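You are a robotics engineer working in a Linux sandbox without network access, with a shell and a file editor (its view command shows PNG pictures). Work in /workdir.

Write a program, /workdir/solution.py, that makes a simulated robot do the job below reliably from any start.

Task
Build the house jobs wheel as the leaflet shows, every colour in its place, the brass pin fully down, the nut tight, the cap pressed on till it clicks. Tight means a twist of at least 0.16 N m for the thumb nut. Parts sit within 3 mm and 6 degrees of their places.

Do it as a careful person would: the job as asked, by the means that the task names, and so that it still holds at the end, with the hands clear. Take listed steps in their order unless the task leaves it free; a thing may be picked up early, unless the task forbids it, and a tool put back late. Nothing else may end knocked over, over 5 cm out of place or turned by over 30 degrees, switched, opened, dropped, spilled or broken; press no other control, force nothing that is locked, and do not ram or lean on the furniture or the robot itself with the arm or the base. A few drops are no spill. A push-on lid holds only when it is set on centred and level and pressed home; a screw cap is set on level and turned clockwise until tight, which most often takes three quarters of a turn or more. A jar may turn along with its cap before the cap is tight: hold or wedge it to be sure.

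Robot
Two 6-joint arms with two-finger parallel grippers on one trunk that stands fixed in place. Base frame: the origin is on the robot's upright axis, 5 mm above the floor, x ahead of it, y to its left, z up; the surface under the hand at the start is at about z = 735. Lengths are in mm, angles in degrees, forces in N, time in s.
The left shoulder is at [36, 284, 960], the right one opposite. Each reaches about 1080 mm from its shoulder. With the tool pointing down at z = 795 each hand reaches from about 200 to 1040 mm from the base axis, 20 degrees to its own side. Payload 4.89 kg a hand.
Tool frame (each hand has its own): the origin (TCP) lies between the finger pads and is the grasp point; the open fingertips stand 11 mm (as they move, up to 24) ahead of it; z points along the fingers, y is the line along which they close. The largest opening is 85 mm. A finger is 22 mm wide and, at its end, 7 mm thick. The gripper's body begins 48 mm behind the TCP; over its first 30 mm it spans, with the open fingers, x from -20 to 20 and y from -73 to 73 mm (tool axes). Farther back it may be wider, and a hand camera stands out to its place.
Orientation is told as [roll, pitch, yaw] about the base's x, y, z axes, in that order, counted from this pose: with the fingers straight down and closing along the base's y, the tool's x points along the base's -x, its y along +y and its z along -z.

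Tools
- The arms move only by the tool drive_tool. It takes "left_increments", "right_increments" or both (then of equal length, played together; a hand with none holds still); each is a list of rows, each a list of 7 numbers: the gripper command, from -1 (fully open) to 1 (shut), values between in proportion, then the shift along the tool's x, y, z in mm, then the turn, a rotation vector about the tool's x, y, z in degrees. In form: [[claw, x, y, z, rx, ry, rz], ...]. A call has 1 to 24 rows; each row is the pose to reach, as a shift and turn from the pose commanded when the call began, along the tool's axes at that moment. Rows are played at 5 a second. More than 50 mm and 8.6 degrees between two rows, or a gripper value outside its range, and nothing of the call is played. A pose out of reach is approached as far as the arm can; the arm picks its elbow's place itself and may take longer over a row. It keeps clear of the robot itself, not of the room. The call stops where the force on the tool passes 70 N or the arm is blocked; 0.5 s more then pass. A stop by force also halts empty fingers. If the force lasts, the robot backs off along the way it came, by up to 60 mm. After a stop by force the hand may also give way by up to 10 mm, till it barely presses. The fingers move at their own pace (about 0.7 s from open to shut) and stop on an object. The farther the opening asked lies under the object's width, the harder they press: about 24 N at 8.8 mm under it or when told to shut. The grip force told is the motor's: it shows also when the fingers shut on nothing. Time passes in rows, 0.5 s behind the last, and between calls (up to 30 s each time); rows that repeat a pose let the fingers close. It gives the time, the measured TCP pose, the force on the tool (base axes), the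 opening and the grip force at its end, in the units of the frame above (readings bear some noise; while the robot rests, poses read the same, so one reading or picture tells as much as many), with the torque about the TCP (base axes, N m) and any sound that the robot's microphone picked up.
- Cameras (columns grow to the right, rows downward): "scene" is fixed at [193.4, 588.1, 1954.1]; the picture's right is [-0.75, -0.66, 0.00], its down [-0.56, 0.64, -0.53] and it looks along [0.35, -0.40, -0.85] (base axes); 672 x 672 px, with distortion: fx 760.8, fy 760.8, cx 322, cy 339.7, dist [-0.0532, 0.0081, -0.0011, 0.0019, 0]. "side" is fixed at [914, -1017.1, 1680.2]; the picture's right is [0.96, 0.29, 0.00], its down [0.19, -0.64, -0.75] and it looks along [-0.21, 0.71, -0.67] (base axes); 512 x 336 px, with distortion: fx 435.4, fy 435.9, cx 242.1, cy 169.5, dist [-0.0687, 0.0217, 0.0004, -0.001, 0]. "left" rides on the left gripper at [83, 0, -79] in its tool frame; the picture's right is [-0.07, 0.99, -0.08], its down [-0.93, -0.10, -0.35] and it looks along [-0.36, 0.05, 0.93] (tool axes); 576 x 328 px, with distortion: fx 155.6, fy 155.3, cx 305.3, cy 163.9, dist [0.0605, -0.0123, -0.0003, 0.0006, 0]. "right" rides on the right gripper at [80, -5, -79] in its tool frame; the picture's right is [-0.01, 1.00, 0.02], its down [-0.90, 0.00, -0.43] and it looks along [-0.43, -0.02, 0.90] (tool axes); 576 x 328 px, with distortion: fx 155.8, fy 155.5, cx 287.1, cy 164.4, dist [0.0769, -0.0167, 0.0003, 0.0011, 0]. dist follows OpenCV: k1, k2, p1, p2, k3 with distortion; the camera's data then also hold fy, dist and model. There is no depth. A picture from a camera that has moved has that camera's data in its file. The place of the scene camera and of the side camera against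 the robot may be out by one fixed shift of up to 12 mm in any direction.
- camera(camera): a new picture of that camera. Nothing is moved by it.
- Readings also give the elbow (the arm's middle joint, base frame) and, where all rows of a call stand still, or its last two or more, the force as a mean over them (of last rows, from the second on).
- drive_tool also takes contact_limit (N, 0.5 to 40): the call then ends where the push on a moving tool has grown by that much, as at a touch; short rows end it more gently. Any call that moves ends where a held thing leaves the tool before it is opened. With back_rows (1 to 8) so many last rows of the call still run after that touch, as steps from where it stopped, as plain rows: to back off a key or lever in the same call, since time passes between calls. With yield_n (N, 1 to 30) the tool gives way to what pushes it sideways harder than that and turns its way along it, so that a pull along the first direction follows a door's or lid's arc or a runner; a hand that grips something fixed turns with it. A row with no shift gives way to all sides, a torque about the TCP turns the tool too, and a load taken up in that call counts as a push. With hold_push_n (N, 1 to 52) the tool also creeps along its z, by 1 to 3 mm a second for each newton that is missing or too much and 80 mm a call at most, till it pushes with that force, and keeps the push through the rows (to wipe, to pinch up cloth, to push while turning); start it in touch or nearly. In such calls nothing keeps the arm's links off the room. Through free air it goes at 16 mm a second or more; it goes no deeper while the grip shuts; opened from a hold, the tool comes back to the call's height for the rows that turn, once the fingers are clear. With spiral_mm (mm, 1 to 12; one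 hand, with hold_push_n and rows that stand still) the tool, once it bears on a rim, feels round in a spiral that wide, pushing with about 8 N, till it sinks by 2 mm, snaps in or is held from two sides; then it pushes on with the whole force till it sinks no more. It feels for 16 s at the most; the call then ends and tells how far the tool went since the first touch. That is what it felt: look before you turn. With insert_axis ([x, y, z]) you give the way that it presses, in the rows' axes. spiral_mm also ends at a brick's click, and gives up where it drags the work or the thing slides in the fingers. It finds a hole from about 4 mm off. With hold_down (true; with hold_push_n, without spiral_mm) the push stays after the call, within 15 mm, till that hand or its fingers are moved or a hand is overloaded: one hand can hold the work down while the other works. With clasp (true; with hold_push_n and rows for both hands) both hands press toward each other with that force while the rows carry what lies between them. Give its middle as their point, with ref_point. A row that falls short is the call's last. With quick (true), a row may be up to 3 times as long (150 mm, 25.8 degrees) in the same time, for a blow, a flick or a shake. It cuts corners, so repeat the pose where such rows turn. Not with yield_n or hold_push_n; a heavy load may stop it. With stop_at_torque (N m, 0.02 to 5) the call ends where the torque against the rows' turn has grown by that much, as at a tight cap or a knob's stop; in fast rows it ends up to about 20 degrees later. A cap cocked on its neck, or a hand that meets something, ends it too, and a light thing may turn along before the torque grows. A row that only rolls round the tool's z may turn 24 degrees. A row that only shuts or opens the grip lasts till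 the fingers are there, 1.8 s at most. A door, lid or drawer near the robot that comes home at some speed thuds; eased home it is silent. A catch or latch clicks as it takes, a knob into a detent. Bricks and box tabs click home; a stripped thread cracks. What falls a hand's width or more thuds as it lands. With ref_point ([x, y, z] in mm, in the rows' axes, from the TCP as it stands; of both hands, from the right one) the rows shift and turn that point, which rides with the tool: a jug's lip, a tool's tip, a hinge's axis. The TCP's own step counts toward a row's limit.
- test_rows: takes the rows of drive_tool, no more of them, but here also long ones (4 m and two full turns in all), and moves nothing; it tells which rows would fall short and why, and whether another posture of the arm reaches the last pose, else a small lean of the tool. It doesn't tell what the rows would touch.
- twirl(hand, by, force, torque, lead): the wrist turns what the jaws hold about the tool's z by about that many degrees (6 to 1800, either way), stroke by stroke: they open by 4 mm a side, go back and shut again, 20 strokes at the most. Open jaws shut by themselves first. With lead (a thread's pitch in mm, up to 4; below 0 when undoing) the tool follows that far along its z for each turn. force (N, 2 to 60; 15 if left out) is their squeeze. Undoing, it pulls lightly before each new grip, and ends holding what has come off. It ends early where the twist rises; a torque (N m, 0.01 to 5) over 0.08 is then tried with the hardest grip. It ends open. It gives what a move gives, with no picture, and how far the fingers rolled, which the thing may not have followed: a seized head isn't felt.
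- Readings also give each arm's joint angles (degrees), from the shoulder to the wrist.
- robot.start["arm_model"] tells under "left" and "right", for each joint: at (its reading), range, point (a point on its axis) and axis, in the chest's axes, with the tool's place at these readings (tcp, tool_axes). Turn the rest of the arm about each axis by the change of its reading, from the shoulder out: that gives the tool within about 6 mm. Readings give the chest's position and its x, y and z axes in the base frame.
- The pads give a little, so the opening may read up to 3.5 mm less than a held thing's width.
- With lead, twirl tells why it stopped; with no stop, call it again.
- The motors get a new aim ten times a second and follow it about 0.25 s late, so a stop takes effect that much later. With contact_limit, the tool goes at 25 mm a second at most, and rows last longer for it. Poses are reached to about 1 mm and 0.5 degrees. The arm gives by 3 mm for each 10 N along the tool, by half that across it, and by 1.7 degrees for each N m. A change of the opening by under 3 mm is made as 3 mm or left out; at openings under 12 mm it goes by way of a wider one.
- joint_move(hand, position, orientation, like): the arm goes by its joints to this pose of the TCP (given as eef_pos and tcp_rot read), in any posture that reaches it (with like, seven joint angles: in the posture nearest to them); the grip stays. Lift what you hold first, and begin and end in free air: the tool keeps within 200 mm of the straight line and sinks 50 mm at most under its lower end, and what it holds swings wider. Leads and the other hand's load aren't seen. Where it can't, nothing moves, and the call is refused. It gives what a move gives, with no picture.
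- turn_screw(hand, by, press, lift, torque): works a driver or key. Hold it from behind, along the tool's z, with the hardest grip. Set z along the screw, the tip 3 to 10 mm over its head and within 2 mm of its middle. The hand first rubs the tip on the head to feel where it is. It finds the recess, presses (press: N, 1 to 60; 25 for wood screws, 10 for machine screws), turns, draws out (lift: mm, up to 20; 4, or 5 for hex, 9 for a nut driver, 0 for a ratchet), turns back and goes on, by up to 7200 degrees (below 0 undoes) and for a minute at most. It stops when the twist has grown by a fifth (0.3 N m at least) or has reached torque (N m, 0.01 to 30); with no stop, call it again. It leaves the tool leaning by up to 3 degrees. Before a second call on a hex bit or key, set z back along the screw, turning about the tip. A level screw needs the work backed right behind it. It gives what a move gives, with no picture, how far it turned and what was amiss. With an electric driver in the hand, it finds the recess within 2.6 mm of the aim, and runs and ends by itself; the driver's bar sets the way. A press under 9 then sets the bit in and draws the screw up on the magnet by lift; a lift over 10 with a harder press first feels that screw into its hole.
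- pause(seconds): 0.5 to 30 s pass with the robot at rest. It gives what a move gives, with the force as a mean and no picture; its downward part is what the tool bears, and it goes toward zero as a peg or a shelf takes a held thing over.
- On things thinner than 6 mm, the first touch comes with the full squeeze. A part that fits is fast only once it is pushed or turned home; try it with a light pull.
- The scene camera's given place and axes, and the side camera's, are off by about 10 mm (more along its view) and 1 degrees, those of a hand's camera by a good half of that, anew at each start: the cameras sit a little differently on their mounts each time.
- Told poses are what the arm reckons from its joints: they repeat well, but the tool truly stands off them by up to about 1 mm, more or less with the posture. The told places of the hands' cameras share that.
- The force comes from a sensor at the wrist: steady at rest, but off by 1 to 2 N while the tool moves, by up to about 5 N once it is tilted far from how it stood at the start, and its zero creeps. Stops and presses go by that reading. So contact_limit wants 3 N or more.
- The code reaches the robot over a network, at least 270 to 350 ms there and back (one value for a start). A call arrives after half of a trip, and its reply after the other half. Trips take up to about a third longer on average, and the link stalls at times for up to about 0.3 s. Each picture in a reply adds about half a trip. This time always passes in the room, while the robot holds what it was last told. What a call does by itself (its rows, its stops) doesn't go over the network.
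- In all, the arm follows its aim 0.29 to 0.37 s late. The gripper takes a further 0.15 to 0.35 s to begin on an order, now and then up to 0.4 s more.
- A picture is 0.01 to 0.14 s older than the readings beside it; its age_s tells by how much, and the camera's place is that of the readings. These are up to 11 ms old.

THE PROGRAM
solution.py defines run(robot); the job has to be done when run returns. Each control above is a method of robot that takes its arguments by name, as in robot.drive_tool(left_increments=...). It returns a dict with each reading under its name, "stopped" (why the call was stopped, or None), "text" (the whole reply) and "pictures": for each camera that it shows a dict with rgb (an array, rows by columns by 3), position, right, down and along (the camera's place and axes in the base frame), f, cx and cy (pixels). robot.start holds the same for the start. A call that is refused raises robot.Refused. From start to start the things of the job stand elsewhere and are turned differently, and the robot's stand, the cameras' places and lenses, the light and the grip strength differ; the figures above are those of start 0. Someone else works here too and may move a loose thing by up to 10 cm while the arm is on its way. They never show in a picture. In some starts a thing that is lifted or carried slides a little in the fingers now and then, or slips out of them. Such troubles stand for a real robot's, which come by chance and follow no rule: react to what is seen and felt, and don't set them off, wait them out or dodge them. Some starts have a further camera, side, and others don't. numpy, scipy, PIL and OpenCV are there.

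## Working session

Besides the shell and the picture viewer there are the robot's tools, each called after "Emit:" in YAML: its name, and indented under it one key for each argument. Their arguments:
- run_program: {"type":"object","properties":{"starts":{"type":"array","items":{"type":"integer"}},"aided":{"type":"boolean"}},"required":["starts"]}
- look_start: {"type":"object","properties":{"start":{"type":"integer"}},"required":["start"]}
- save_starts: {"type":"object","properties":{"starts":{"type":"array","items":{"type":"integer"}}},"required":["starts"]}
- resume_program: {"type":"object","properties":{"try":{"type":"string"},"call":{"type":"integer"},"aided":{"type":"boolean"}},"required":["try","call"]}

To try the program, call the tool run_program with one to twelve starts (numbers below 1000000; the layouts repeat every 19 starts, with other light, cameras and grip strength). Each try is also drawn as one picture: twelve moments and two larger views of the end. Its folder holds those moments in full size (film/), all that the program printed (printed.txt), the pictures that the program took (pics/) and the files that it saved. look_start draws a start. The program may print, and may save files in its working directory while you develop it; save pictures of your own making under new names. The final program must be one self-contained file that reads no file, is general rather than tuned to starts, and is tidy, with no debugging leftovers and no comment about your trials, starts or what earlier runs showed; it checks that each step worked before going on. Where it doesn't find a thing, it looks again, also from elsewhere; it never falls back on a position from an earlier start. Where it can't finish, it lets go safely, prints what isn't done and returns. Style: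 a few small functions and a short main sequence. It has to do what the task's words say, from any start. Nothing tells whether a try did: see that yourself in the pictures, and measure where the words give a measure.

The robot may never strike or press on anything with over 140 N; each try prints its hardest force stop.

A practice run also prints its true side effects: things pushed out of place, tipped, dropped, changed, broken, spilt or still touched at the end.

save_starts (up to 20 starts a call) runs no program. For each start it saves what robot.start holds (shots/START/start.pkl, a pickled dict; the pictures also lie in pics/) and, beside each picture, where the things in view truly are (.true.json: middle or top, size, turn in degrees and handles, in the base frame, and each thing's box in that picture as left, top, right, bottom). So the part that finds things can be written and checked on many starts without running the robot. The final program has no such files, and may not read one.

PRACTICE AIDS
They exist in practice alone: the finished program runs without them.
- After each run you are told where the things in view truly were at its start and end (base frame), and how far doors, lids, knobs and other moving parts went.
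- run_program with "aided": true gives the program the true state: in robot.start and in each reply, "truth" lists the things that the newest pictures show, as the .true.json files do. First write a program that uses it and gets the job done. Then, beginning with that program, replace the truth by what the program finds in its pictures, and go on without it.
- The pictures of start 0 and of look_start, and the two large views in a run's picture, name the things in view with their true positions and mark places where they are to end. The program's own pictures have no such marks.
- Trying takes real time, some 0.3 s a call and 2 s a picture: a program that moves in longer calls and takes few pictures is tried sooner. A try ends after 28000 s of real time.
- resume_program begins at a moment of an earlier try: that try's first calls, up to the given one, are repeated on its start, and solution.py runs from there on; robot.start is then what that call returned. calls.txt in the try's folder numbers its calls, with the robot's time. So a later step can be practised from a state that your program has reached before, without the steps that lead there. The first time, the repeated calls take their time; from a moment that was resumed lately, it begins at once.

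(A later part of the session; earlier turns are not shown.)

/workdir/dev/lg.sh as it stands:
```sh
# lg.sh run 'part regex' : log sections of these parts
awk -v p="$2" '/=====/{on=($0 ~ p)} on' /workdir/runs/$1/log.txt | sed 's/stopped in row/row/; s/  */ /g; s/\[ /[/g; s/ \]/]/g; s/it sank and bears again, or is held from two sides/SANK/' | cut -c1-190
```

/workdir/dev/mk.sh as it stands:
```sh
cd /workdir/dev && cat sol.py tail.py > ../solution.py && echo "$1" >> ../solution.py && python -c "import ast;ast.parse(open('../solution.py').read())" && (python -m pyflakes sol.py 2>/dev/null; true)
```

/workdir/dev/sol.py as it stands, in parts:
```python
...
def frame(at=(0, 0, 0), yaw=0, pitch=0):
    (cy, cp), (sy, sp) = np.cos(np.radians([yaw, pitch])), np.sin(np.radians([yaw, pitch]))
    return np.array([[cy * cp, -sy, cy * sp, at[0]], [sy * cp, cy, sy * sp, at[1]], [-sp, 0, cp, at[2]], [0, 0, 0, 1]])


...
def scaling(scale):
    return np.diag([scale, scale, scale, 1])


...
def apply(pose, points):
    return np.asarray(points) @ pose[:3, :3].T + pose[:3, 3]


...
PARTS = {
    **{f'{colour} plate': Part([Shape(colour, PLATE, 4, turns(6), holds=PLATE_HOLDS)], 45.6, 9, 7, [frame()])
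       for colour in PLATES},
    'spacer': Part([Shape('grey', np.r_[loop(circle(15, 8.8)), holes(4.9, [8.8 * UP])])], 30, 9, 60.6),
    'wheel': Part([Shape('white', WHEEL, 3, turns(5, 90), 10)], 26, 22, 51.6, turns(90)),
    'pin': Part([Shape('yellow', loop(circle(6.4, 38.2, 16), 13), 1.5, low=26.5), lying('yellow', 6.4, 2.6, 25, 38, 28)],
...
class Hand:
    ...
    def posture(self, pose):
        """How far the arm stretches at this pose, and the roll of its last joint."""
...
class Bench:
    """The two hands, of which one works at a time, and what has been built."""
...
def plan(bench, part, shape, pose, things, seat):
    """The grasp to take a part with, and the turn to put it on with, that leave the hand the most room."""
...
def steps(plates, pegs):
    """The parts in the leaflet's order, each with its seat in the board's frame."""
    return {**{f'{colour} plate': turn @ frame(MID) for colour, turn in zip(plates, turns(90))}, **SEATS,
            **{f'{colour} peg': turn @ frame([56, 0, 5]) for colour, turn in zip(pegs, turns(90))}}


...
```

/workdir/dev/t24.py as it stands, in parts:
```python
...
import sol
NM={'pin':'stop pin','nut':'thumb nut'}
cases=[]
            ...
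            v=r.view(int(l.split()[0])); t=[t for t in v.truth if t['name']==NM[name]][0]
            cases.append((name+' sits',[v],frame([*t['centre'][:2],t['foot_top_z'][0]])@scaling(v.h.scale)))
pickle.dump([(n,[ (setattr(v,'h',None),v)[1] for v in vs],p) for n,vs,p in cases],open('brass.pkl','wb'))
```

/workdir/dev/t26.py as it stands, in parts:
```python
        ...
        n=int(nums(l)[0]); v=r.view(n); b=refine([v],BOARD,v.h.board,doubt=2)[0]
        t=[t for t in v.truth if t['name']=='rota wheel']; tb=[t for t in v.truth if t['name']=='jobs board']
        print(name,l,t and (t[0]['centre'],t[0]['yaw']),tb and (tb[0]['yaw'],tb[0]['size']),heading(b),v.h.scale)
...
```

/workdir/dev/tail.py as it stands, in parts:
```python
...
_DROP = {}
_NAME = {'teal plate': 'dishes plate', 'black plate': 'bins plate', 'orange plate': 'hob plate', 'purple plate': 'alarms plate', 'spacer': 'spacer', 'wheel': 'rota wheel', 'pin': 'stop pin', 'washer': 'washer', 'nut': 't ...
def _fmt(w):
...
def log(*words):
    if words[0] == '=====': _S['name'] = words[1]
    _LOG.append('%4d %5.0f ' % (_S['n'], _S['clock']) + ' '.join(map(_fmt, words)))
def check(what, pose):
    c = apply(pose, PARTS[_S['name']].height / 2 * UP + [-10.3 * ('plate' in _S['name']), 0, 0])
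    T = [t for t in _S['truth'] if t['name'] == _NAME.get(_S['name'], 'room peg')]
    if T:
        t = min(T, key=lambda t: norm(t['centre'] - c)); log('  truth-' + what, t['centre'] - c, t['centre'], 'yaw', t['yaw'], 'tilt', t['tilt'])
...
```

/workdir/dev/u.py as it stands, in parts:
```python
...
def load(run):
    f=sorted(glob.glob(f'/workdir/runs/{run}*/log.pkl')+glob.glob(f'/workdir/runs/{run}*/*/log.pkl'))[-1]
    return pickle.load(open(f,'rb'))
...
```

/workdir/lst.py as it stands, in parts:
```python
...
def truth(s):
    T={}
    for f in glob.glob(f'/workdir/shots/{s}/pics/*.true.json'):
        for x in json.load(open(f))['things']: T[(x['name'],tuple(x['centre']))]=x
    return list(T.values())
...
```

```bash
cd /workdir/dev && cat > t27.py <<'E'
from rp import *
import json,sol
N={'dishes plate':'teal plate','bins plate':'black plate','hob plate':'orange plate','alarms plate':'purple plate','spacer':'spacer','rota wheel':'wheel','stop pin':'pin','washer':'washer','thumb nut':'nut','end cap':'cap','room peg':'red peg'}
out=[]
sol.log=lambda *a: out.append(a)
class R: pass
for s in map(int,sys.argv[1:]):
    r=R(); r.start=pickle.load(open(f'/workdir/shots/{s}/start.pkl','rb')); T={}
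    for f in glob.glob(f'/workdir/shots/{s}/pics/*.true.json'):
        for t in json.load(open(f))['things']: T[(t['name'],*t['centre'])]=t
    T=list(T.values()); B=[t for t in T if t['name']=='jobs board']; L=[t for t in T if 'leaf' in t['name']]
    if not B: print(s,'no truth'); continue
    B=B[0]; k=B['size'][1]/300; z=B['foot_top_z'][0]; b=Bench(r)
    board=frame([*B['centre'][:2],z+14*k],B['yaw']+90)@scaling(k)@frame([-15,0,0])
    leaf=frame([*L[0]['centre'][:2],z+3.5],L[0]['yaw']+90)@frame([-101,0,0]) if L else frame(board[:3,3]+[225,-10,-10])
    for h in b.hands: h.board,h.table,h.leaflet=board,z,leaf
    S=steps(('teal','purple','orange','black'),('blue','red','yellow','green')); res=[]
    for t in T:
        if t['name'] not in N: continue
        name=N[t['name']]; part=PARTS[name]; b.built={n:S[n] for n in list(S)[:list(S).index(name)]}
        pose=frame([*t['centre'][:2],z],t['yaw']+90)@scaling(k)@frame([10.3*('plate' in name),0,0])
        b.hand=b.left if pose[1,3]>0 else b.right
        try: plan(b,part,part.shapes[0],pose,np.empty((0,3)),S[name])
        except Trouble: pass
        if out[-1][1]>25: res.append((name,t['centre'][:2],round(out[-1][1],0),out[-1][3] and round(out[-1][3][1])))
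    print(s,len(L),'board',board[:2,3],[round(h.posture(frame(apply(board,[56,0,85])))[0]) for h in b.hands],*[' '.join(map(str,x)) for x in res])
E
(OMP_NUM_THREADS=1 python t27.py $(seq 0 18) > o1.txt &  OMP_NUM_THREADS=1 python t27.py $(seq 19 37) > o2.txt; wait); cat o1.txt o2.txt
```

```text
0 0 board [663.82  77.74] [641, 721]
1 0 board [686.97  22.09] [591, 630] red peg [1018.0, -299.0] 34.0 -25
2 0 board [670.77 -30.28] [696, 677]
3 0 board [675.77 118.92] [626, 767] pin [949.0, -161.0] 38.0 -25 cap [1034.0, -201.0] 46.0 -35
4 0 board [648.98  60.5 ] [643, 695]
5 0 board [639.11  73.39] [629, 704] purple plate [881.0, 325.0] 137.0 -35
6 0 board [643.26  -1.83] [668, 653]
7 0 board [ 641.06 -113.61] [739, 610]
8 0 board [792.6  54. ] [768, 818] purple plate [992.0, 337.0] 52.0 -25 spacer [1033.0, -382.0] 34.0 -25
9 0 board [631.04 -86.55] [713, 604]
10 0 board [793.66  93.54] [756, 842] teal plate [956.0, 361.0] 36.0 -15 pin [886.0, -357.0] 30.0 -15
11 0 board [674.6   31.71] [687, 702]
12 0 board [648.32 111.25] [617, 717]
13 no truth
14 0 board [621.94  40.88] [627, 677]
15 0 board [545.42  -2.82] [588, 588] black plate [781.0, 212.0] 39.0 -15 red peg [835.0, -22.0] inf None cap [757.0, -107.0] 183.0 35
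16 0 board [742.26  40.49] [727, 769] spacer [1047.0, -236.0] 144.0 -35 cap [1028.0, -185.0] inf None
17 0 board [649.24  21.93] [657, 673] nut [973.0, -235.0] 51.0 -35
18 0 board [620.26  97.67] [596, 695]
19 0 board [663.82  77.74] [640, 721]
20 0 board [686.97  22.09] [591, 630] red peg [1018.0, -299.0] 34.0 -25
21 0 board [670.77 -30.28] [696, 677]
22 0 board [675.77 118.92] [626, 767] pin [949.0, -161.0] 38.0 -25 cap [1034.0, -201.0] 46.0 -35
23 0 board [648.98  60.5 ] [643, 695]
24 0 board [638.11  73.39] [628, 703] purple plate [881.0, 326.0] 144.0 -35
25 0 board [643.26  -1.83] [668, 653]
26 0 board [ 641.06 -114.61] [739, 609]
27 0 board [792.6  54. ] [768, 818] purple plate [992.0, 337.0] 52.0 -25 spacer [1032.0, -382.0] 34.0 -25
28 0 board [631.04 -86.55] [714, 604]
29 0 board [793.66  93.54] [756, 842] teal plate [956.0, 361.0] 36.0 -15 pin [886.0, -357.0] 30.0 -15
30 0 board [674.6   31.71] [687, 702]
31 0 board [648.32 111.25] [617, 717]
32 no truth
33 0 board [621.92  41.16] [627, 677]
34 0 board [545.42  -2.82] [588, 588] black plate [781.0, 212.0] 39.0 -15 red peg [835.0, -22.0] inf None cap [757.0, -107.0] 183.0 35
35 0 board [742.26  40.49] [727, 769] spacer [1047.0, -236.0] 144.0 -35 cap [1028.0, -185.0] inf None
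36 0 board [649.24  21.93] [657, 673] nut [973.0, -235.0] 51.0 -35
37 0 board [620.26  97.67] [597, 695]
```

```bash
cd /workdir/dev && sh mk.sh
```

```text
(no output)
```

Emit:
run_program:
  starts: [16,17,10,8,11,5,1,6]
  aided: true

```text
start 16: the program ran to its end; ended at 925 s after 409 calls; force stops 0; side effects: none; picture: runs/014_start16/film.png
truly, at the start (base frame, mm): jobs board middle [757.0, 41.0, 770.0], turned -88.0 degrees; dishes plate middle [968.0, 440.0, 738.0], turned 29.0 degrees; bins plate middle [621.0, 356.0, 738.0], turned -86.0 degrees; hob plate middle [774.0, 453.0, 738.0], turned -82.0 degrees; alarms plate middle [470.0, 198.0, 738.0], turned -101.0 degrees; spacer middle [1047.0, -236.0, 738.0], turned 5.0 degrees; rota wheel middle [824.0, -217.0, 744.0], turned -70.0 degrees; washer middle [888.0, -355.0, 736.0], turned -130.0 degrees; room peg middle [598.0, -394.0, 750.0], turned -25.0 degrees; room peg middle [579.0, -136.0, 750.0], turned -70.0 degrees; room peg middle [602.0, -261.0, 750.0], turned 127.0 degrees; room peg middle [810.0, -326.0, 750.0], turned 173.0 degrees; stop pin middle [824.0, -398.0, 752.0], turned -151.0 degrees; thumb nut middle [559.0, -342.0, 740.0], turned -179.0 degrees; end cap middle [1028.0, -185.0, 741.0], turned 94.0 degrees; peg holder middle [678.0, -242.0, 742.0], turned -84.0 degrees
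truly, at the end (base frame, mm): jobs board middle [757.0, 42.0, 770.0], turned -88.0 degrees; dishes plate middle [833.0, 44.0, 752.0], turned -88.0 degrees; bins plate middle [745.0, -49.0, 752.0], turned -179.0 degrees; hob plate middle [652.0, 40.0, 752.0], turned 92.0 degrees; alarms plate middle [740.0, 132.0, 752.0], turned 2.0 degrees; spacer middle [743.0, 42.0, 752.0], turned 21.0 degrees; rota wheel middle [743.0, 42.0, 767.0], turned -89.0 degrees; washer middle [743.0, 42.0, 780.0], turned -101.0 degrees; room peg middle [798.0, 43.0, 769.0], turned 5.0 degrees; room peg middle [744.0, -13.0, 769.0], turned -39.0 degrees; room peg middle [688.0, 41.0, 771.0], turned 163.0 degrees; room peg middle [742.0, 97.0, 770.0], turned -140.0 degrees; stop pin middle [768.0, 17.0, 758.0], turned -130.0 degrees; thumb nut middle [743.0, 42.0, 790.0], turned 41.0 degrees; end cap middle [743.0, 42.0, 806.0], turned 65.0 degrees; peg holder middle [678.0, -242.0, 742.0], turned -84.0 degrees
real 1298 clock 925.3 troubles 0 drops 0 spirals 4 snap 1

start 17: the program ran to its end; ended at 959 s after 436 calls; force stops 0; side effects: none; picture: runs/014_start17/film.png
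truly, at the start (base frame, mm): jobs board middle [663.0, 20.0, 772.0], turned -98.0 degrees; dishes plate middle [665.0, 242.0, 742.0], turned -61.0 degrees; bins plate middle [929.0, 381.0, 742.0], turned -179.0 degrees; hob plate middle [765.0, 323.0, 742.0], turned -105.0 degrees; alarms plate middle [536.0, 383.0, 742.0], turned -77.0 degrees; spacer middle [476.0, -338.0, 742.0], turned 178.0 degrees; rota wheel middle [756.0, -212.0, 748.0], turned -138.0 degrees; washer middle [925.0, -287.0, 740.0], turned 71.0 degrees; room peg middle [701.0, -479.0, 753.0], turned 100.0 degrees; room peg middle [476.0, -290.0, 753.0], turned -22.0 degrees; room peg middle [870.0, -383.0, 753.0], turned 58.0 degrees; room peg middle [561.0, -358.0, 753.0], turned -21.0 degrees; stop pin middle [945.0, -370.0, 755.0], turned -117.0 degrees; thumb nut middle [973.0, -235.0, 744.0], turned 51.0 degrees; end cap middle [682.0, -435.0, 745.0], turned 173.0 degrees; peg holder middle [630.0, -297.0, 746.0], turned -51.0 degrees
truly, at the end (base frame, mm): jobs board middle [661.0, 17.0, 772.0], turned -98.0 degrees; dishes plate middle [731.0, 8.0, 755.0], turned -98.0 degrees; bins plate middle [635.0, -64.0, 755.0], turned 172.0 degrees; hob plate middle [563.0, 32.0, 755.0], turned 82.0 degrees; alarms plate middle [659.0, 104.0, 755.0], turned -8.0 degrees; spacer middle [647.0, 20.0, 755.0], turned -161.0 degrees; rota wheel middle [647.0, 20.0, 769.0], turned -100.0 degrees; washer middle [647.0, 20.0, 782.0], turned 76.0 degrees; room peg middle [698.0, 11.0, 771.0], turned 134.0 degrees; room peg middle [638.0, -31.0, 771.0], turned 17.0 degrees; room peg middle [596.0, 28.0, 771.0], turned 79.0 degrees; room peg middle [655.0, 70.0, 775.0], turned 31.0 degrees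; stop pin middle [667.0, -8.0, 761.0], turned -172.0 degrees; thumb nut middle [647.0, 19.0, 791.0], turned 49.0 degrees; end cap middle [647.0, 19.0, 805.0], turned -133.0 degrees; peg holder middle [630.0, -297.0, 746.0], turned -51.0 degrees
real 1270 clock 959.0 troubles 1 drops 0 spirals 2 snap 1

start 10: the program ran to its end; ended at 1060 s after 476 calls; force stops 0; side effects: none; picture: runs/014_start10/film.png
truly, at the start (base frame, mm): jobs board middle [809.0, 93.0, 774.0], turned -92.0 degrees; alarms plate middle [870.0, 339.0, 740.0], turned -95.0 degrees; bins plate middle [781.0, 335.0, 740.0], turned -80.0 degrees; hob plate middle [605.0, 328.0, 740.0], turned -22.0 degrees; dishes plate middle [956.0, 361.0, 740.0], turned -97.0 degrees; spacer middle [655.0, -230.0, 740.0], turned -179.0 degrees; rota wheel middle [864.0, -221.0, 747.0], turned -76.0 degrees; washer middle [805.0, -450.0, 738.0], turned 154.0 degrees; room peg middle [562.0, -119.0, 753.0], turned -61.0 degrees; room peg middle [613.0, -33.0, 753.0], turned 66.0 degrees; room peg middle [808.0, -397.0, 753.0], turned 47.0 degrees; room peg middle [676.0, -374.0, 753.0], turned 26.0 degrees; stop pin middle [886.0, -357.0, 755.0], turned -71.0 degrees; thumb nut middle [1010.0, -383.0, 743.0], turned 127.0 degrees; end cap middle [957.0, -333.0, 744.0], turned 3.0 degrees; peg holder middle [727.0, -222.0, 758.0], turned -62.0 degrees
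truly, at the end (base frame, mm): jobs board middle [804.0, 96.0, 774.0], turned -91.0 degrees; alarms plate middle [882.0, 95.0, 755.0], turned -91.0 degrees; bins plate middle [787.0, 2.0, 755.0], turned 179.0 degrees; hob plate middle [694.0, 97.0, 755.0], turned 89.0 degrees; dishes plate middle [790.0, 190.0, 755.0], turned -1.0 degrees; spacer middle [789.0, 96.0, 755.0], turned -142.0 degrees; rota wheel middle [789.0, 97.0, 771.0], turned -92.0 degrees; washer middle [788.0, 97.0, 784.0], turned -176.0 degrees; room peg middle [846.0, 95.0, 773.0], turned -33.0 degrees; room peg middle [787.0, 40.0, 773.0], turned 79.0 degrees; room peg middle [732.0, 98.0, 773.0], turned 90.0 degrees; room peg middle [790.0, 154.0, 773.0], turned 101.0 degrees; stop pin middle [814.0, 70.0, 761.0], turned -104.0 degrees; thumb nut middle [788.0, 96.0, 795.0], turned -150.0 degrees; end cap middle [788.0, 96.0, 811.0], turned 32.0 degrees
real 1400 clock 1060.2 troubles 2 drops 0 spirals 2 snap 1

start 8: the program ran to its end; ended at 972 s after 437 calls; force stops 0; side effects: none; picture: runs/014_start8/film.png
truly, at the start (base frame, mm): jobs board middle [807.0, 54.0, 779.0], turned -90.0 degrees; alarms plate middle [992.0, 337.0, 747.0], turned -91.0 degrees; bins plate middle [899.0, 279.0, 747.0], turned -76.0 degrees; hob plate middle [742.0, 349.0, 747.0], turned -66.0 degrees; dishes plate middle [588.0, 300.0, 747.0], turned 22.0 degrees; spacer middle [1033.0, -382.0, 747.0], turned -100.0 degrees; rota wheel middle [878.0, -231.0, 753.0], turned -83.0 degrees; washer middle [858.0, -434.0, 745.0], turned -50.0 degrees; room peg middle [714.0, -395.0, 759.0], turned -143.0 degrees; room peg middle [656.0, -357.0, 759.0], turned 23.0 degrees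; room peg middle [795.0, -127.0, 759.0], turned -90.0 degrees; room peg middle [586.0, 112.0, 759.0], turned -50.0 degrees; stop pin middle [939.0, -377.0, 761.0], turned 176.0 degrees; thumb nut middle [817.0, -348.0, 750.0], turned 113.0 degrees; end cap middle [788.0, -457.0, 750.0], turned -143.0 degrees; peg holder middle [714.0, -241.0, 752.0], turned -90.0 degrees
truly, at the end (base frame, mm): jobs board middle [809.0, 54.0, 779.0], turned -91.0 degrees; alarms plate middle [883.0, 52.0, 761.0], turned -91.0 degrees; bins plate middle [793.0, -33.0, 761.0], turned 179.0 degrees; hob plate middle [707.0, 56.0, 761.0], turned 89.0 degrees; dishes plate middle [797.0, 142.0, 761.0], turned -1.0 degrees; spacer middle [795.0, 55.0, 761.0], turned -66.0 degrees; rota wheel middle [795.0, 55.0, 776.0], turned -90.0 degrees; washer middle [795.0, 54.0, 788.0], turned -3.0 degrees; room peg middle [849.0, 55.0, 777.0], turned -107.0 degrees; room peg middle [795.0, 1.0, 778.0], turned 68.0 degrees; room peg middle [742.0, 55.0, 778.0], turned -75.0 degrees; room peg middle [795.0, 108.0, 778.0], turned -87.0 degrees; stop pin middle [819.0, 30.0, 767.0], turned 133.0 degrees; thumb nut middle [795.0, 54.0, 798.0], turned 139.0 degrees; end cap middle [795.0, 54.0, 813.0], turned -99.0 degrees
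real 1448 clock 972.0 troubles 1 drops 0 spirals 7 snap 1

start 11: the program ran to its end; ended at 770 s after 388 calls; force stops 0; side effects: none; picture: runs/014_start11/film.png
truly, at the start (base frame, mm): jobs board middle [690.0, 27.0, 782.0], turned -107.0 degrees; alarms plate middle [865.0, 273.0, 747.0], turned -90.0 degrees; bins plate middle [757.0, 307.0, 747.0], turned 89.0 degrees; hob plate middle [508.0, 297.0, 747.0], turned 124.0 degrees; dishes plate middle [665.0, 298.0, 747.0], turned 83.0 degrees; spacer middle [916.0, -356.0, 747.0], turned -141.0 degrees; rota wheel middle [741.0, -271.0, 754.0], turned -57.0 degrees; washer middle [660.0, -423.0, 745.0], turned -178.0 degrees; room peg middle [792.0, -391.0, 760.0], turned -145.0 degrees; room peg middle [486.0, -150.0, 760.0], turned 159.0 degrees; room peg middle [495.0, -292.0, 760.0], turned 48.0 degrees; room peg middle [617.0, -157.0, 760.0], turned 71.0 degrees; stop pin middle [668.0, -427.0, 768.0], turned -145.0 degrees; thumb nut middle [504.0, -456.0, 750.0], turned -139.0 degrees; end cap middle [946.0, -303.0, 750.0], turned 52.0 degrees; peg holder middle [588.0, -328.0, 766.0], turned -96.0 degrees
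truly, at the end (base frame, mm): jobs board middle [690.0, 27.0, 782.0], turned -107.0 degrees; alarms plate middle [770.0, 4.0, 762.0], turned -107.0 degrees; bins plate middle [647.0, -62.0, 762.0], turned 164.0 degrees; hob plate middle [580.0, 60.0, 762.0], turned 73.0 degrees; dishes plate middle [703.0, 127.0, 762.0], turned -16.0 degrees; spacer middle [675.0, 32.0, 762.0], turned -113.0 degrees; rota wheel middle [675.0, 32.0, 779.0], turned -17.0 degrees; washer middle [660.0, -423.0, 745.0], turned -178.0 degrees; room peg middle [792.0, -391.0, 760.0], turned -145.0 degrees; room peg middle [486.0, -150.0, 760.0], turned 159.0 degrees; room peg middle [495.0, -292.0, 760.0], turned 48.0 degrees; room peg middle [617.0, -157.0, 760.0], turned 71.0 degrees; stop pin middle [668.0, -427.0, 768.0], turned -145.0 degrees; thumb nut middle [504.0, -456.0, 750.0], turned -139.0 degrees; end cap middle [946.0, -303.0, 750.0], turned 52.0 degrees; peg holder middle [588.0, -328.0, 766.0], turned -96.0 degrees
Not done: pin, washer, nut, cap, blue peg, green peg, yellow peg, red peg (a part lies out of reach).
real 655 clock 769.4 troubles 2 drops 2 spirals 0 snap 0

start 5: the program ran to its end; ended at 1119 s after 493 calls; force stops 0; side effects: none; picture: runs/014_start5/film.png
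truly, at the start (base frame, mm): jobs board middle [655.0, 72.0, 772.0], turned -95.0 degrees; alarms plate middle [881.0, 325.0, 737.0], turned 6.0 degrees; bins plate middle [425.0, 413.0, 737.0], turned 53.0 degrees; hob plate middle [608.0, 355.0, 737.0], turned -86.0 degrees; dishes plate middle [693.0, 332.0, 737.0], turned -101.0 degrees; spacer middle [437.0, -363.0, 737.0], turned -22.0 degrees; rota wheel middle [739.0, -193.0, 744.0], turned -81.0 degrees; washer middle [690.0, -411.0, 735.0], turned 50.0 degrees; room peg middle [412.0, -184.0, 750.0], turned -46.0 degrees; room peg middle [726.0, -361.0, 750.0], turned -30.0 degrees; room peg middle [501.0, -296.0, 750.0], turned -102.0 degrees; room peg middle [608.0, -181.0, 750.0], turned 170.0 degrees; stop pin middle [530.0, -225.0, 752.0], turned -91.0 degrees; thumb nut middle [658.0, -309.0, 740.0], turned 75.0 degrees; end cap middle [935.0, -218.0, 740.0], turned 28.0 degrees; peg holder middle [562.0, -235.0, 742.0], turned -91.0 degrees
truly, at the end (base frame, mm): jobs board middle [649.0, 70.0, 772.0], turned -95.0 degrees; alarms plate middle [731.0, 63.0, 752.0], turned -95.0 degrees; bins plate middle [624.0, -25.0, 752.0], turned 175.0 degrees; hob plate middle [536.0, 80.0, 752.0], turned 85.0 degrees; dishes plate middle [642.0, 168.0, 752.0], turned -5.0 degrees; spacer middle [634.0, 72.0, 752.0], turned 18.0 degrees; rota wheel middle [633.0, 72.0, 768.0], turned -97.0 degrees; washer middle [633.0, 72.0, 783.0], turned 77.0 degrees; room peg middle [692.0, 65.0, 771.0], turned -38.0 degrees; room peg middle [626.0, 14.0, 771.0], turned 11.0 degrees; room peg middle [575.0, 79.0, 773.0], turned -67.0 degrees; room peg middle [640.0, 131.0, 774.0], turned -135.0 degrees; stop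 pin middle [657.0, 42.0, 759.0], turned 177.0 degrees; thumb nut middle [633.0, 72.0, 793.0], turned -116.0 degrees; end cap middle [633.0, 72.0, 810.0], turned -40.0 degrees; peg holder middle [562.0, -235.0, 742.0], turned -91.0 degrees
real 1451 clock 1118.7 troubles 1 drops 1 spirals 7 snap 1

start 1: the program ran to its end; ended at 979 s after 437 calls; force stops 0; side effects: none; picture: runs/014_start1/film.png
truly, at the start (base frame, mm): jobs board middle [624.0, 77.0, 778.0], turned 79.0 degrees; alarms plate middle [899.0, 447.0, 745.0], turned 66.0 degrees; bins plate middle [792.0, 330.0, 745.0], turned -82.0 degrees; hob plate middle [493.0, 299.0, 745.0], turned 170.0 degrees; dishes plate middle [696.0, 393.0, 745.0], turned -95.0 degrees; spacer middle [1041.0, -153.0, 745.0], turned 147.0 degrees; rota wheel middle [757.0, -167.0, 751.0], turned -49.0 degrees; washer middle [545.0, -370.0, 743.0], turned -163.0 degrees; room peg middle [969.0, -248.0, 757.0], turned -178.0 degrees; room peg middle [857.0, -311.0, 757.0], turned 99.0 degrees; room peg middle [471.0, -301.0, 757.0], turned -174.0 degrees; room peg middle [679.0, -357.0, 757.0], turned 62.0 degrees; stop pin middle [479.0, -154.0, 759.0], turned -43.0 degrees; thumb nut middle [735.0, -381.0, 747.0], turned -164.0 degrees; end cap middle [739.0, -291.0, 748.0], turned -145.0 degrees; peg holder middle [575.0, -217.0, 749.0], turned -97.0 degrees
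truly, at the end (base frame, mm): jobs board middle [624.0, 77.0, 778.0], turned 79.0 degrees; alarms plate middle [548.0, 91.0, 759.0], turned 79.0 degrees; bins plate middle [655.0, 164.0, 759.0], turned -11.0 degrees; hob plate middle [729.0, 57.0, 759.0], turned -101.0 degrees; dishes plate middle [621.0, -16.0, 759.0], turned 169.0 degrees; spacer middle [638.0, 73.0, 759.0], turned 149.0 degrees; rota wheel middle [638.0, 73.0, 774.0], turned -9.0 degrees; washer middle [638.0, 74.0, 788.0], turned -122.0 degrees; room peg middle [583.0, 82.0, 777.0], turned -141.0 degrees; room peg middle [647.0, 129.0, 777.0], turned 142.0 degrees; room peg middle [693.0, 65.0, 777.0], turned -140.0 degrees; room peg middle [630.0, 19.0, 777.0], turned 104.0 degrees; stop pin middle [618.0, 103.0, 765.0], turned -87.0 degrees; thumb nut middle [638.0, 74.0, 798.0], turned -119.0 degrees; end cap middle [638.0, 74.0, 814.0], turned -111.0 degrees; peg holder middle [575.0, -217.0, 749.0], turned -97.0 degrees
real 1491 clock 979.0 troubles 1 drops 1 spirals 5 snap 1

start 6: the program ran to its end; ended at 1144 s after 488 calls; force stops 0; side effects: none; picture: runs/014_start6/film.png
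truly, at the start (base frame, mm): jobs board middle [657.0, -5.0, 773.0], turned -103.0 degrees; alarms plate middle [906.0, 279.0, 743.0], turned 135.0 degrees; bins plate middle [456.0, 271.0, 743.0], turned -73.0 degrees; hob plate middle [707.0, 281.0, 743.0], turned 103.0 degrees; dishes plate middle [547.0, 290.0, 743.0], turned 115.0 degrees; spacer middle [366.0, -208.0, 743.0], turned -41.0 degrees; rota wheel middle [754.0, -312.0, 749.0], turned 178.0 degrees; washer middle [462.0, -335.0, 741.0], turned 173.0 degrees; room peg middle [510.0, -217.0, 754.0], turned 144.0 degrees; room peg middle [654.0, -455.0, 754.0], turned -176.0 degrees; room peg middle [907.0, -318.0, 754.0], turned -174.0 degrees; room peg middle [449.0, 123.0, 754.0], turned 32.0 degrees; stop pin middle [614.0, -198.0, 756.0], turned 92.0 degrees; thumb nut middle [894.0, -429.0, 745.0], turned 101.0 degrees; end cap middle [414.0, -275.0, 745.0], turned 27.0 degrees; peg holder middle [599.0, -355.0, 747.0], turned -109.0 degrees
truly, at the end (base frame, mm): jobs board middle [660.0, -2.0, 773.0], turned -101.0 degrees; alarms plate middle [731.0, -15.0, 756.0], turned -101.0 degrees; bins plate middle [630.0, -83.0, 756.0], turned 169.0 degrees; hob plate middle [562.0, 18.0, 756.0], turned 79.0 degrees; dishes plate middle [663.0, 86.0, 756.0], turned -11.0 degrees; spacer middle [646.0, 2.0, 756.0], turned -16.0 degrees; rota wheel middle [646.0, 2.0, 770.0], turned 168.0 degrees; washer middle [646.0, 1.0, 783.0], turned -167.0 degrees; room peg middle [697.0, -9.0, 772.0], turned 152.0 degrees; room peg middle [635.0, -49.0, 776.0], turned -125.0 degrees; room peg middle [595.0, 13.0, 773.0], turned -136.0 degrees; room peg middle [657.0, 52.0, 773.0], turned 15.0 degrees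; stop pin middle [665.0, -27.0, 762.0], turned 32.0 degrees; thumb nut middle [646.0, 1.0, 792.0], turned 93.0 degrees; end cap middle [646.0, 1.0, 807.0], turned 61.0 degrees; peg holder middle [599.0, -355.0, 747.0], turned -109.0 degrees
real 1581 clock 1143.3 troubles 3 drops 3 spirals 6 snap 1
```

```bash
cd /workdir/dev && sh lg.sh 014_start5 'peg' | grep -v "locate\|seek\|board\|truth-part"; sh lg.sh 014_start17 'green' | grep -v "locate\|seek\|board\|truth-part";  sh lg.sh 014_start10 'green|yellow' | grep -v "locate\|seek\|board\|truth-part"
```

```text
 395 875 ===== blue peg
 399 883 plan 0.17 0.05 (15.00 -0.00 15.00)
 406 897 wheel 1.00 [-0.65 0.24 -0.21]
 408 900 truth-held [0.04 -0.19 1.1] [693.0, 65.0, 791.0] yaw -36.00 tilt 0
 410 904 sink 1.32
 411 906 sink 2.29
 411 906 home [0.74 -0.03 1.29]
 416 916 > r contac=4 [693.9, 65.5, 813.1] F [-0.3, -0.5, 0.6] Tz 0.03 w 0.00 row 6: CONTACT
 417 920 > r hold_p=10 [694.4, 65.2, 809.6] F [0.2, -1.0, 10.2] Tz 0.07 w 0.00 
 417 920 pressed -1.96 True
 417 920 ===== red peg
 421 928 plan 23.41 12.35 (0.00 -15.00 60.00)
 428 942 wheel 0.97 [-0.78 0.09 -0.38]
 430 945 truth-held [0.05 0.22 1.35] [639.0, 131.0, 792.0] yaw -135.00 tilt 0
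 432 949 > r contac=4 [639.7, 130.9, 801.9] F [0.1, -0.5, 2.0] Tz 0.04 w 20.60 row 7: CONTACT
 433 952 > r hold_p=8 [639.8, 131.2, 799.6] F [0.3, -3.0, 8.2] Tz 0.05 w 20.60 
 433 952 sink 2.32
 435 957 > r hold_p=8 [639.9, 131.0, 797.7] F [-0.8, -1.4, 7.4] Tz 0.02 w 20.60 
 436 974 > r hold_p=10 spiral=3 [639.5, 131.4, 793.6] F [-0.4, -3.5, 9.9] Tz 0.05 w 20.60 went: [-0.3, 0.4, -4.2]
 436 974 sink 2.09
 436 974 home [0.1 0.12 1.09]
 441 985 > r contac=4 [640.2, 131.4, 814.4] F [0.1, -1.0, 2.0] Tz 0.02 w 0.00 row 6: CONTACT
 442 989 > r hold_p=10 [640.4, 131.6, 813.4] F [-0.2, -1.9, 10.1] Tz 0.02 w 0.00 
 442 989 pressed 1.84 True
 442 989 ===== yellow peg
 446 997 plan 0.21 0.01 (0.00 -0.00 45.00)
 453 1012 wheel 0.98 [0.11 -0.64 0.07]
 455 1015 truth-held [-0.16 -0.01 1.06] [574.0, 76.0, 792.0] yaw -63.00 tilt 0
 457 1019 > r contac=4 [575.0, 76.5, 799.7] F [1.2, -0.3, 1.1] Tz 0.02 w 20.60 row 7: CONTACT
 458 1022 > r hold_p=8 [575.6, 76.8, 797.0] F [-1.3, 0.5, 6.6] Tz 0.04 w 20.60 
 458 1022 sink 1.42
 460 1027 > r hold_p=8 [575.5, 76.8, 794.4] F [-1.6, 0.0, 7.6] Tz 0.06 w 20.60 
 461 1035 > r hold_p=10 spiral=3 [572.7, 73.7, 792.5] F [0.1, -0.2, 1.8] Tz 0.02 w 20.60 went: [-2.8, -3.1, -1.9] | row 2: SANK
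 461 1035 sink 2.69
 461 1035 home [-2.46 -2.79 1.69]
 466 1044 > r contac=4 [575.6, 77.2, 814.1] F [0.5, -0.6, 1.7] Tz 0.03 w 0.00 row 6: CONTACT
 467 1048 > r hold_p=10 [576.0, 77.4, 811.6] F [-1.3, -0.1, 9.8] Tz 0.02 w 0.00 
 467 1048 pressed 0.04 True
 467 1048 ===== green peg
 471 1057 plan 0.62 0.20 (0.00 -0.00 45.00)
 478 1071 wheel 1.00 [0.29 -0.41 1.63]
 480 1074 truth-held [0.07 -0.59 0.66] [630.0, 11.0, 791.0] yaw 11.00 tilt 0
 482 1078 > r contac=4 [630.1, 11.8, 799.3] F [-0.1, -0.5, 1.0] Tz 0.01 w 21.30 row 7: CONTACT
 483 1082 > r hold_p=8 [630.3, 11.9, 796.4] F [-1.5, 0.3, 8.0] Tz 0.03 w 21.30 
 483 1082 sink 1.12
 485 1086 > r hold_p=8 [630.2, 11.8, 794.3] F [0.1, 1.2, 8.5] Tz 0.03 w 21.30 
 486 1101 > r hold_p=10 spiral=3 [626.4, 14.0, 788.6] F [-0.7, 0.3, 2.0] Tz 0.04 w 21.30 went: [-3.8, 2.2, -5.7] | row 2: SANK
 486 1101 sink -0.91
 486 1101 home [-3.51 2.37 -1.91]
 491 1111 > r contac=4 [628.2, 11.6, 810.6] F [-0.1, -0.5, 2.1] Tz 0.02 w 0.00 row 7: CONTACT
 492 1114 > r hold_p=10 [629.1, 11.1, 809.8] F [-1.6, -4.2, 9.3] Tz 0.08 w 0.00 
 492 1114 pressed -1.76 True
 410 898 ===== green peg
 414 906 plan 0.58 0.01 (0.00 -0.00 45.00)
 421 919 wheel 1.00 [0.22 -0.26 -3.02]
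 423 921 truth-held [0.66 0.15 -0.22] [638.0, -30.0, 790.0] yaw 12.00 tilt 0
 425 926 > r contac=4 [637.6, -29.1, 799.8] F [0.0, 0.2, 0.5] Tz -0.02 w 18.30 row 7: CONTACT
 426 928 > r hold_p=8 [638.3, -29.1, 796.2] F [-1.0, -0.3, 7.6] Tz 0.01 w 18.30 
 426 928 sink 0.57
 428 932 > r hold_p=8 [638.0, -29.1, 794.7] F [-0.5, 0.3, 8.3] Tz 0.01 w 18.30 
 429 942 > r hold_p=10 spiral=3 [638.0, -32.3, 790.5] F [-1.3, -1.8, 0.9] Tz -0.01 w 18.10 went: [0.3, -3.2, -4.1] | row 2: SANK
 429 942 sink -1.01
 429 942 home [0.68 -3.22 -2.01]
 434 952 > r contac=4 [640.5, -28.2, 808.5] F [-0.2, 0.7, 1.5] Tz -0.01 w 0.00 row 7: CONTACT
 435 955 > r hold_p=10 [640.4, -28.9, 807.7] F [0.1, 0.4, 10.5] Tz -0.04 w 0.00 
 435 955 pressed -2.81 True
 427 954 ===== yellow peg
 432 967 plan 0.23 0.23 (-15.00 -0.00 45.00)
 439 981 wheel 1.00 [-0.26 -0.44 -0.27]
 441 984 truth-held [-0.03 -0.07 1.08] [730.0, 97.0, 794.0] yaw 90.00 tilt 0
 443 988 > r contac=4 [730.8, 97.1, 800.7] F [-0.9, 0.4, 1.6] Tz -0.01 w 20.50 row 7: CONTACT
 444 991 > r hold_p=8 [730.6, 97.0, 797.7] F [-1.2, 0.3, 6.9] Tz -0.01 w 20.50 
 444 991 sink -0.05
 446 996 > r hold_p=8 [730.6, 97.1, 793.5] F [0.7, 0.3, 6.7] Tz 0.01 w 20.50 
 446 996 sink 1.04
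 446 996 home [0.41 0.35 0.04]
 451 1006 > r contac=4 [730.2, 97.2, 814.8] F [0.3, 0.5, 2.1] Tz 0.01 w 0.00 row 7: CONTACT
 452 1009 > r hold_p=10 [730.5, 97.3, 811.4] F [-0.7, 1.0, 9.7] Tz 0.03 w 0.00 
 452 1009 pressed -1.90 False
 452 1009 ===== green peg
 456 1016 plan 0.87 0.20 (30.00 -0.00 15.00)
 463 1029 wheel 0.97 [0.3 -0.16 -0.55]
 465 1031 truth-held [0.34 0.09 1.] [787.0, 38.0, 793.0] yaw 80.00 tilt 0
 467 1036 > r contac=4 [787.4, 38.7, 799.7] F [0.1, 0.0, 1.5] Tz 0.00 w 20.50 row 7: CONTACT
 467 1036 sink 2.45
 468 1038 > r contac=4 [786.9, 38.7, 797.8] F [0.4, -0.2, 0.6] Tz -0.01 w 20.50 row 4: CONTACT
 469 1040 > r hold_p=8 [787.4, 38.8, 790.8] F [-0.1, 0.3, 5.7] Tz 0.02 w 20.50 
 469 1040 sink -1.16
 469 1040 home [0.66 0.21 -2.16]
 474 1052 > r contac=4 [786.5, 38.7, 812.5] F [-0.7, 0.7, 1.2] Tz 0.01 w 0.00 row 7: CONTACT
 475 1056 > r hold_p=10 [786.9, 38.1, 811.1] F [-0.9, -1.9, 10.5] Tz 0.04 w 0.00 
 475 1056 pressed -2.20 False
```

```bash
cd /workdir/dev && cat > st.sh <<'E'
# st.sh runglob 'regex' : matching log lines with their part
for d in /workdir/runs/$1; do echo "## $(basename $d)"; awk -v p="$2" '/=====/{part=$4 substr($5,1,2)} $0 ~ p {print part, $0}' $d/log.txt | sed 's/stopped in row/row/; s/  */ /g; s/\[ /[/g; s/ \]/]/g; s/it sank and bears again, or is held from two sides/SANK/' | cut -c1-${3:-170}; done
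E
for d in ../runs/014*; do echo $(basename $d) $(grep pressed $d/log.txt | awk '{print $4}') '|' $(grep calibrated $d/log.txt | sed 's/.*\] \S* \(\S*\) \[.*/\1/') $(python -c "
import json,glob,sys
s='$d'.split('start')[1]
print([t['size'][1]/300 for t in json.load(open(f'/workdir/shots/{s}/pics/000_scene.true.json'))['things'] if t['name']=='jobs board'])"); done; sh st.sh '014*' 'TROUBLE'
```

```text
014_start1 -0.71 0.76 -2.02 -1.92 -1.62 -2.32 | 1.0008 0.9996 [1.0166666666666666]
014_start10 -0.96 0.54 -1.99 -1.99 -1.90 -2.20 | 1.0242 1.0251 [1.0233333333333334]
014_start11 | 1.0753 1.0754 [1.0733333333333333]
014_start16 -1.14 0.26 -2.12 -1.52 -0.42 -2.62 | 0.9862 0.9850 [0.9833333333333333]
014_start17 -1.67 -0.04 -2.71 0.49 -2.71 -2.81 | 0.9269 0.9246 [0.9266666666666666]
014_start5 -1.08 0.72 -1.96 1.84 0.04 -1.76 | 1.0638 1.0629 [1.0633333333333332]
014_start6 -1.38 0.03 -2.45 -1.95 -2.55 0.65 | 0.9413 0.9425 [0.94]
014_start8 -1.53 0.28 -2.75 -3.15 -2.55 -2.58 | 0.9609 0.9621 [0.96]
## 014_start1
wheel 176 343 TROUBLE row 6 (right hand): the held thing left the tool; the commanded pose is now the measured one
## 014_start10
purplepl 79 147 TROUBLE the part is not in the hand
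purplepl 106 199 TROUBLE the part is not in the hand
## 014_start11
blackpl 282 553 TROUBLE row 6 (left hand): the held thing left the tool; the commanded pose is now the measured one
blackpl 308 606 TROUBLE row 11 (left hand): the held thing left the tool; the commanded pose is now the measured one
## 014_start16
## 014_start17
washer 217 420 TROUBLE the part is not in the hand
## 014_start5
washer 277 581 TROUBLE row 9 (right hand): the held thing left the tool; the commanded pose is now the measured one
## 014_start6
purplepl 83 164 TROUBLE row 8 (left hand): the held thing left the tool; the commanded pose is now the measured one
purplepl 109 215 TROUBLE row 5 (left hand): the held thing left the tool; the commanded pose is now the measured one
orangepl 178 388 TROUBLE row 7 (left hand): the held thing left the tool; the commanded pose is now the measured one
## 014_start8
tealpl 99 185 TROUBLE the part is not in the hand
```

```bash
cd /workdir/dev && sh lg.sh 014_start10 'purple' | grep -v "locate" | head -32; sh lg.sh 014_start17 washer | grep -v locate | head -12; sh lg.sh 014_start8 teal | grep -v locate| head -12; sh lg.sh 014_start11 pin; sh st.sh '014*' spiral 150 | grep -v "pe "
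```

```text
 56 102 ===== purple plate
 74 135 seek purple plate 0.64 [882. 336. 736.27] 0.63 [881.18 337.46 736.27] 1.00 0
 74 135 plan 15.11 6.52 (-71.32 -0.00 0.00)
 76 139 truth-part [-0.74 0.58 -0.88] [870.0, 339.0, 740.0] yaw -95.00 tilt 0
 79 147 TROUBLE the part is not in the hand
 83 155 ===== purple plate
 101 186 seek purple plate 0.65 [882. 336. 736.27] 0.62 [881.52 337.26 736.27] 1.00 0
 101 186 plan 15.11 6.52 (-71.15 -0.00 0.00)
 103 191 truth-part [0.02 0.83 -0.88] [871.0, 339.0, 740.0] yaw -95.00 tilt 0
 106 199 TROUBLE the part is not in the hand
 110 207 ===== purple plate
 128 238 seek purple plate 0.65 [882. 336. 736.27] 0.62 [881.99 337.12 736.27] 1.00 0
 128 238 plan 15.09 6.53 (-70.85 -0.00 0.00)
 130 242 truth-part [-0.48 -0.05 -0.88] [871.0, 338.0, 740.0] yaw -95.00 tilt 0
 135 254 board 1.00 [0.1 0. 0.04]
 137 257 in hand 0.85 [-2.24 -0.89 -3.23] 48.40
 137 257 truth-held [2.89 0.95 -2.18] [889.0, 91.0, 768.0] yaw -92.00 tilt 3
 139 261 > l contac=4 [891.1, 133.5, 780.2] F [-0.7, -0.8, 1.0] Tz 0.03 w 48.40 row 6: CONTACT
 140 264 > l hold_p=8 [891.0, 133.1, 775.5] F [-2.2, -0.2, 6.4] Tz 0.00 w 48.40 
 140 264 sink 1.25
 142 268 > l hold_p=8 [891.0, 133.0, 775.5] F [-2.7, -0.1, 8.1] Tz 0.00 w 48.40 
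 143 282 > l hold_p=10 spiral=3 [883.1, 137.1, 772.4] F [-3.7, -9.4, 9.6] Tz 0.06 w 48.40 went: [-8.1, 4.0, -3.2]
 143 282 sink 0.15
 143 282 home [-7.72 3.6 -0.85]
 146 287 board 1.00 [-5.68 1.6 0.98]
 146 287 sits 0.87 [-0.41 0.27 0.14]
 146 287 truth-part [-1.48 1. -0.24] [881.0, 95.0, 755.0] yaw -91.00 tilt 0
 208 401 ===== washer
 212 409 seek washer 0.91 [922. -286. 737.61] 0.87 [923.9 -286.65 737.61] 1.00 0
 212 409 plan 0.18 0.01 (0.00 -0.00 30.00)
 214 414 truth-part [1.04 -0.44 0.08] [925.0, -287.0, 740.0] yaw 71.00 tilt 0
 217 420 TROUBLE the part is not in the hand
 219 424 ===== washer
 237 456 seek washer 0.93 [868. -240. 737.61] 0.87 [867.59 -240.04 737.61] 1.00 0
 237 456 plan 0.88 0.72 (15.00 -0.00 15.00)
 239 460 truth-part [0.49 0.05 0.08] [868.0, -240.0, 740.0] yaw 69.00 tilt 0
 244 471 board 1.00 [-0.42 0.13 -0.08]
 246 473 truth-held [0.5 0.44 0.44] [649.0, 23.0, 817.0] yaw 76.00 tilt 0
 248 478 sink 0.05
 90 167 ===== teal plate
 94 174 seek teal plate 0.57 [586. 312. 742.98] 0.61 [583.96 309.4 742.98] 1.00 0
 94 174 plan 0.99 0.65 (21.19 -0.00 90.00)
 96 178 truth-part [0.47 -0.19 -0.31] [588.0, 300.0, 747.0] yaw 22.00 tilt 0
 99 185 TROUBLE the part is not in the hand
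 101 188 ===== teal plate
 119 218 seek teal plate 0.60 [650. 252. 742.98] 0.62 [649.59 253.73 742.98] 1.00 0
 119 218 plan 1.15 0.80 (20.29 -0.00 90.00)
 121 221 truth-part [0.22 -0.51 -0.31] [653.0, 244.0, 747.0] yaw 21.00 tilt 0
 126 233 board 1.00 [0.34 0.1 0.02]
 128 236 in hand 1.00 [1.75 -0.17 -0.37] 44.00
 128 236 truth-held [-0.31 0.01 0.64] [793.0, 144.0, 776.0] yaw 0.00 tilt 0
 382 753 ===== pin
 386 762 locate 0.00 0.69 -1.89 0.17 0.69
 386 762 seek pin 0.49 [910. 47. 741.82] 0.36 [908.09 44.3 741.99] 0.69 0
 386 762 plan inf inf None
## 014_start1
wheel 210 404 > r hold_p=10 spiral=3 [637.8, 73.8, 796.1] F [-0.7, 0.4, 1.3] Tz 0.02 w 26.10 went: [-0.9, 0.1, -27.6] | row 2: SANK
## 014_start10
purplepl 143 282 > l hold_p=10 spiral=3 [883.1, 137.1, 772.4] F [-3.7, -9.4, 9.6] Tz 0.06 w 48.40 went: [-8.1, 4.0, -3.2]
## 014_start11
## 014_start16
wheel 185 369 > r hold_p=10 spiral=3 [741.9, 41.2, 788.7] F [0.1, -0.2, 1.3] Tz 0.02 w 25.70 went: [-0.8, 0.8, -27.1] | row 2: SANK
## 014_start17
## 014_start5
purplepl 87 171 > l hold_p=10 spiral=3 [734.1, 125.7, 775.5] F [0.3, 0.5, 1.1] Tz -0.01 w 48.30 went: [-0.7, 0.2, -6.5] | row 2: SANK
purplepl 90 182 > l hold_p=10 spiral=3 [732.6, 124.5, 775.3] F [-0.3, -0.4, 0.2] Tz 0.00 w 48.30 went: [-1.8, -1.3, -0.3] | row 2: SANK
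blackpl 199 422 > l hold_p=10 spiral=3 [622.8, -33.0, 771.9] F [0.6, -5.7, 7.9] Tz 0.00 w 48.30 went: [-5.7, 3.0, -1.6]
blackpl 202 430 > l hold_p=10 spiral=3 [622.7, -35.1, 771.7] F [0.1, -3.3, 1.2] Tz -0.14 w 48.30 went: [0.0, -2.2, -0.3] | row 2: SANK
## 014_start6
tealpl 162 339 > l hold_p=10 spiral=3 [664.1, 96.8, 777.7] F [-4.4, 7.1, 9.1] Tz -0.38 w 42.80 went: [-1.8, 5.4, -1.8]
tealpl 165 360 > l hold_p=10 spiral=3 [662.4, 96.6, 775.6] F [2.6, 3.9, 7.0] Tz -0.09 w 42.80 went: [-2.4, 0.5, -2.0]
## 014_start8
purplepl 87 163 > l hold_p=10 spiral=3 [871.7, 107.2, 782.6] F [-2.5, -1.4, -0.3] Tz 0.16 w 43.50 went: [-0.9, 0.0, -6.9] | row 2: SANK
blackpl 173 346 > l hold_p=10 spiral=3 [789.9, -40.5, 780.0] F [-0.7, -2.3, 7.9] Tz 0.36 w 43.50 went: [-2.6, 3.5, -2.6]
wheel 214 434 > r hold_p=10 spiral=3 [792.9, 53.6, 799.5] F [-0.2, -0.2, 0.0] Tz 0.00 w 24.80 went: [-1.0, -4.1, -0.8] | row 2: SANK
nut 277 554 > r hold_p=10 spiral=3 [793.0, 54.5, 828.9] F [-4.3, -3.4, -0.5] Tz -0.01 w 24.80 went: [0.2, 0.0, -0.4] | row 2: SANK
```

```bash
cd /workdir/dev && cat > t28.py <<'E'
from rp import *
for d in sorted(glob.glob('/workdir/runs/01[34]*')):
    st,calls=pickle.load(open(d+'/calls.pkl','rb')); out=[]; tight=False
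    for c in calls:
        if 'torque grew' in c[2]['text']: tight=True
        if tight and c[0]=='camera':
            T={t['name']:t['yaw'] for t in c[2].get('truth') or []}
            if all(k in T for k in('thumb nut','rota wheel','jobs board')):
                x=(int(T['thumb nut']-T['jobs board']),int((T['rota wheel']-T['jobs board']+45)%90-45))
                if not out or out[-1]!=x: out.append(x)
    print(d[-11:],*out)
E
python t28.py; grep calib ../runs/014_start1/log.txt; grep -o '"jobs board[^}]*' ../shots/1/pics/000_scene.true.json
```

```text
/013_start1 (-42, 0) (-42, 1) (-42, 2) (-42, -1) (-43, 0)
013_start11
013_start15 (261, 1) (261, 3) (261, 1)
/013_start3 (24, 0) (24, 2) (24, -1) (24, 0) (24, -1)
/013_start5
/013_start6 (209, 2) (209, 1) (209, 2) (209, 0)
/013_start7 (-81, -1) (-81, 0) (-81, -2) (-81, -3)
/013_start8
/014_start1 (-198, 0) (-198, 1) (-198, -2) (-198, 0)
014_start10 (-59, 0) (-59, -1)
014_start11
014_start16 (129, 1) (129, 2) (130, 3) (129, 0)
014_start17 (147, 0) (147, 1) (147, -3)
/014_start5 (-21, -1) (-20, 0) (-20, 1)
/014_start6 (194, 1) (193, 1) (193, 2) (193, 0)
/014_start8 (230, -1) (230, 3) (230, 4) (230, 2)
  19    33 calibrated 0.68 1.00 [637.73  74.28 753.81] 169.29 1.0008 [ 3.25 -0.52 -1.23 -0.63  0.12  0.1 ]
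  56   102 calibrated 0.68 0.97 [637.54  74.66 753.72] 169.44 0.9996 [-9.49  0.1  -2.55  0.3   0.48 -0.41]
"jobs board", "centre": [672.0, 25.0, 778.0], "size": [274.0, 305.0, 76.0], "yaw": 79.0, "tilt": 0, "foot_top_z": [741.0, 816.0], "box": [247, 249, 458, 423]
```

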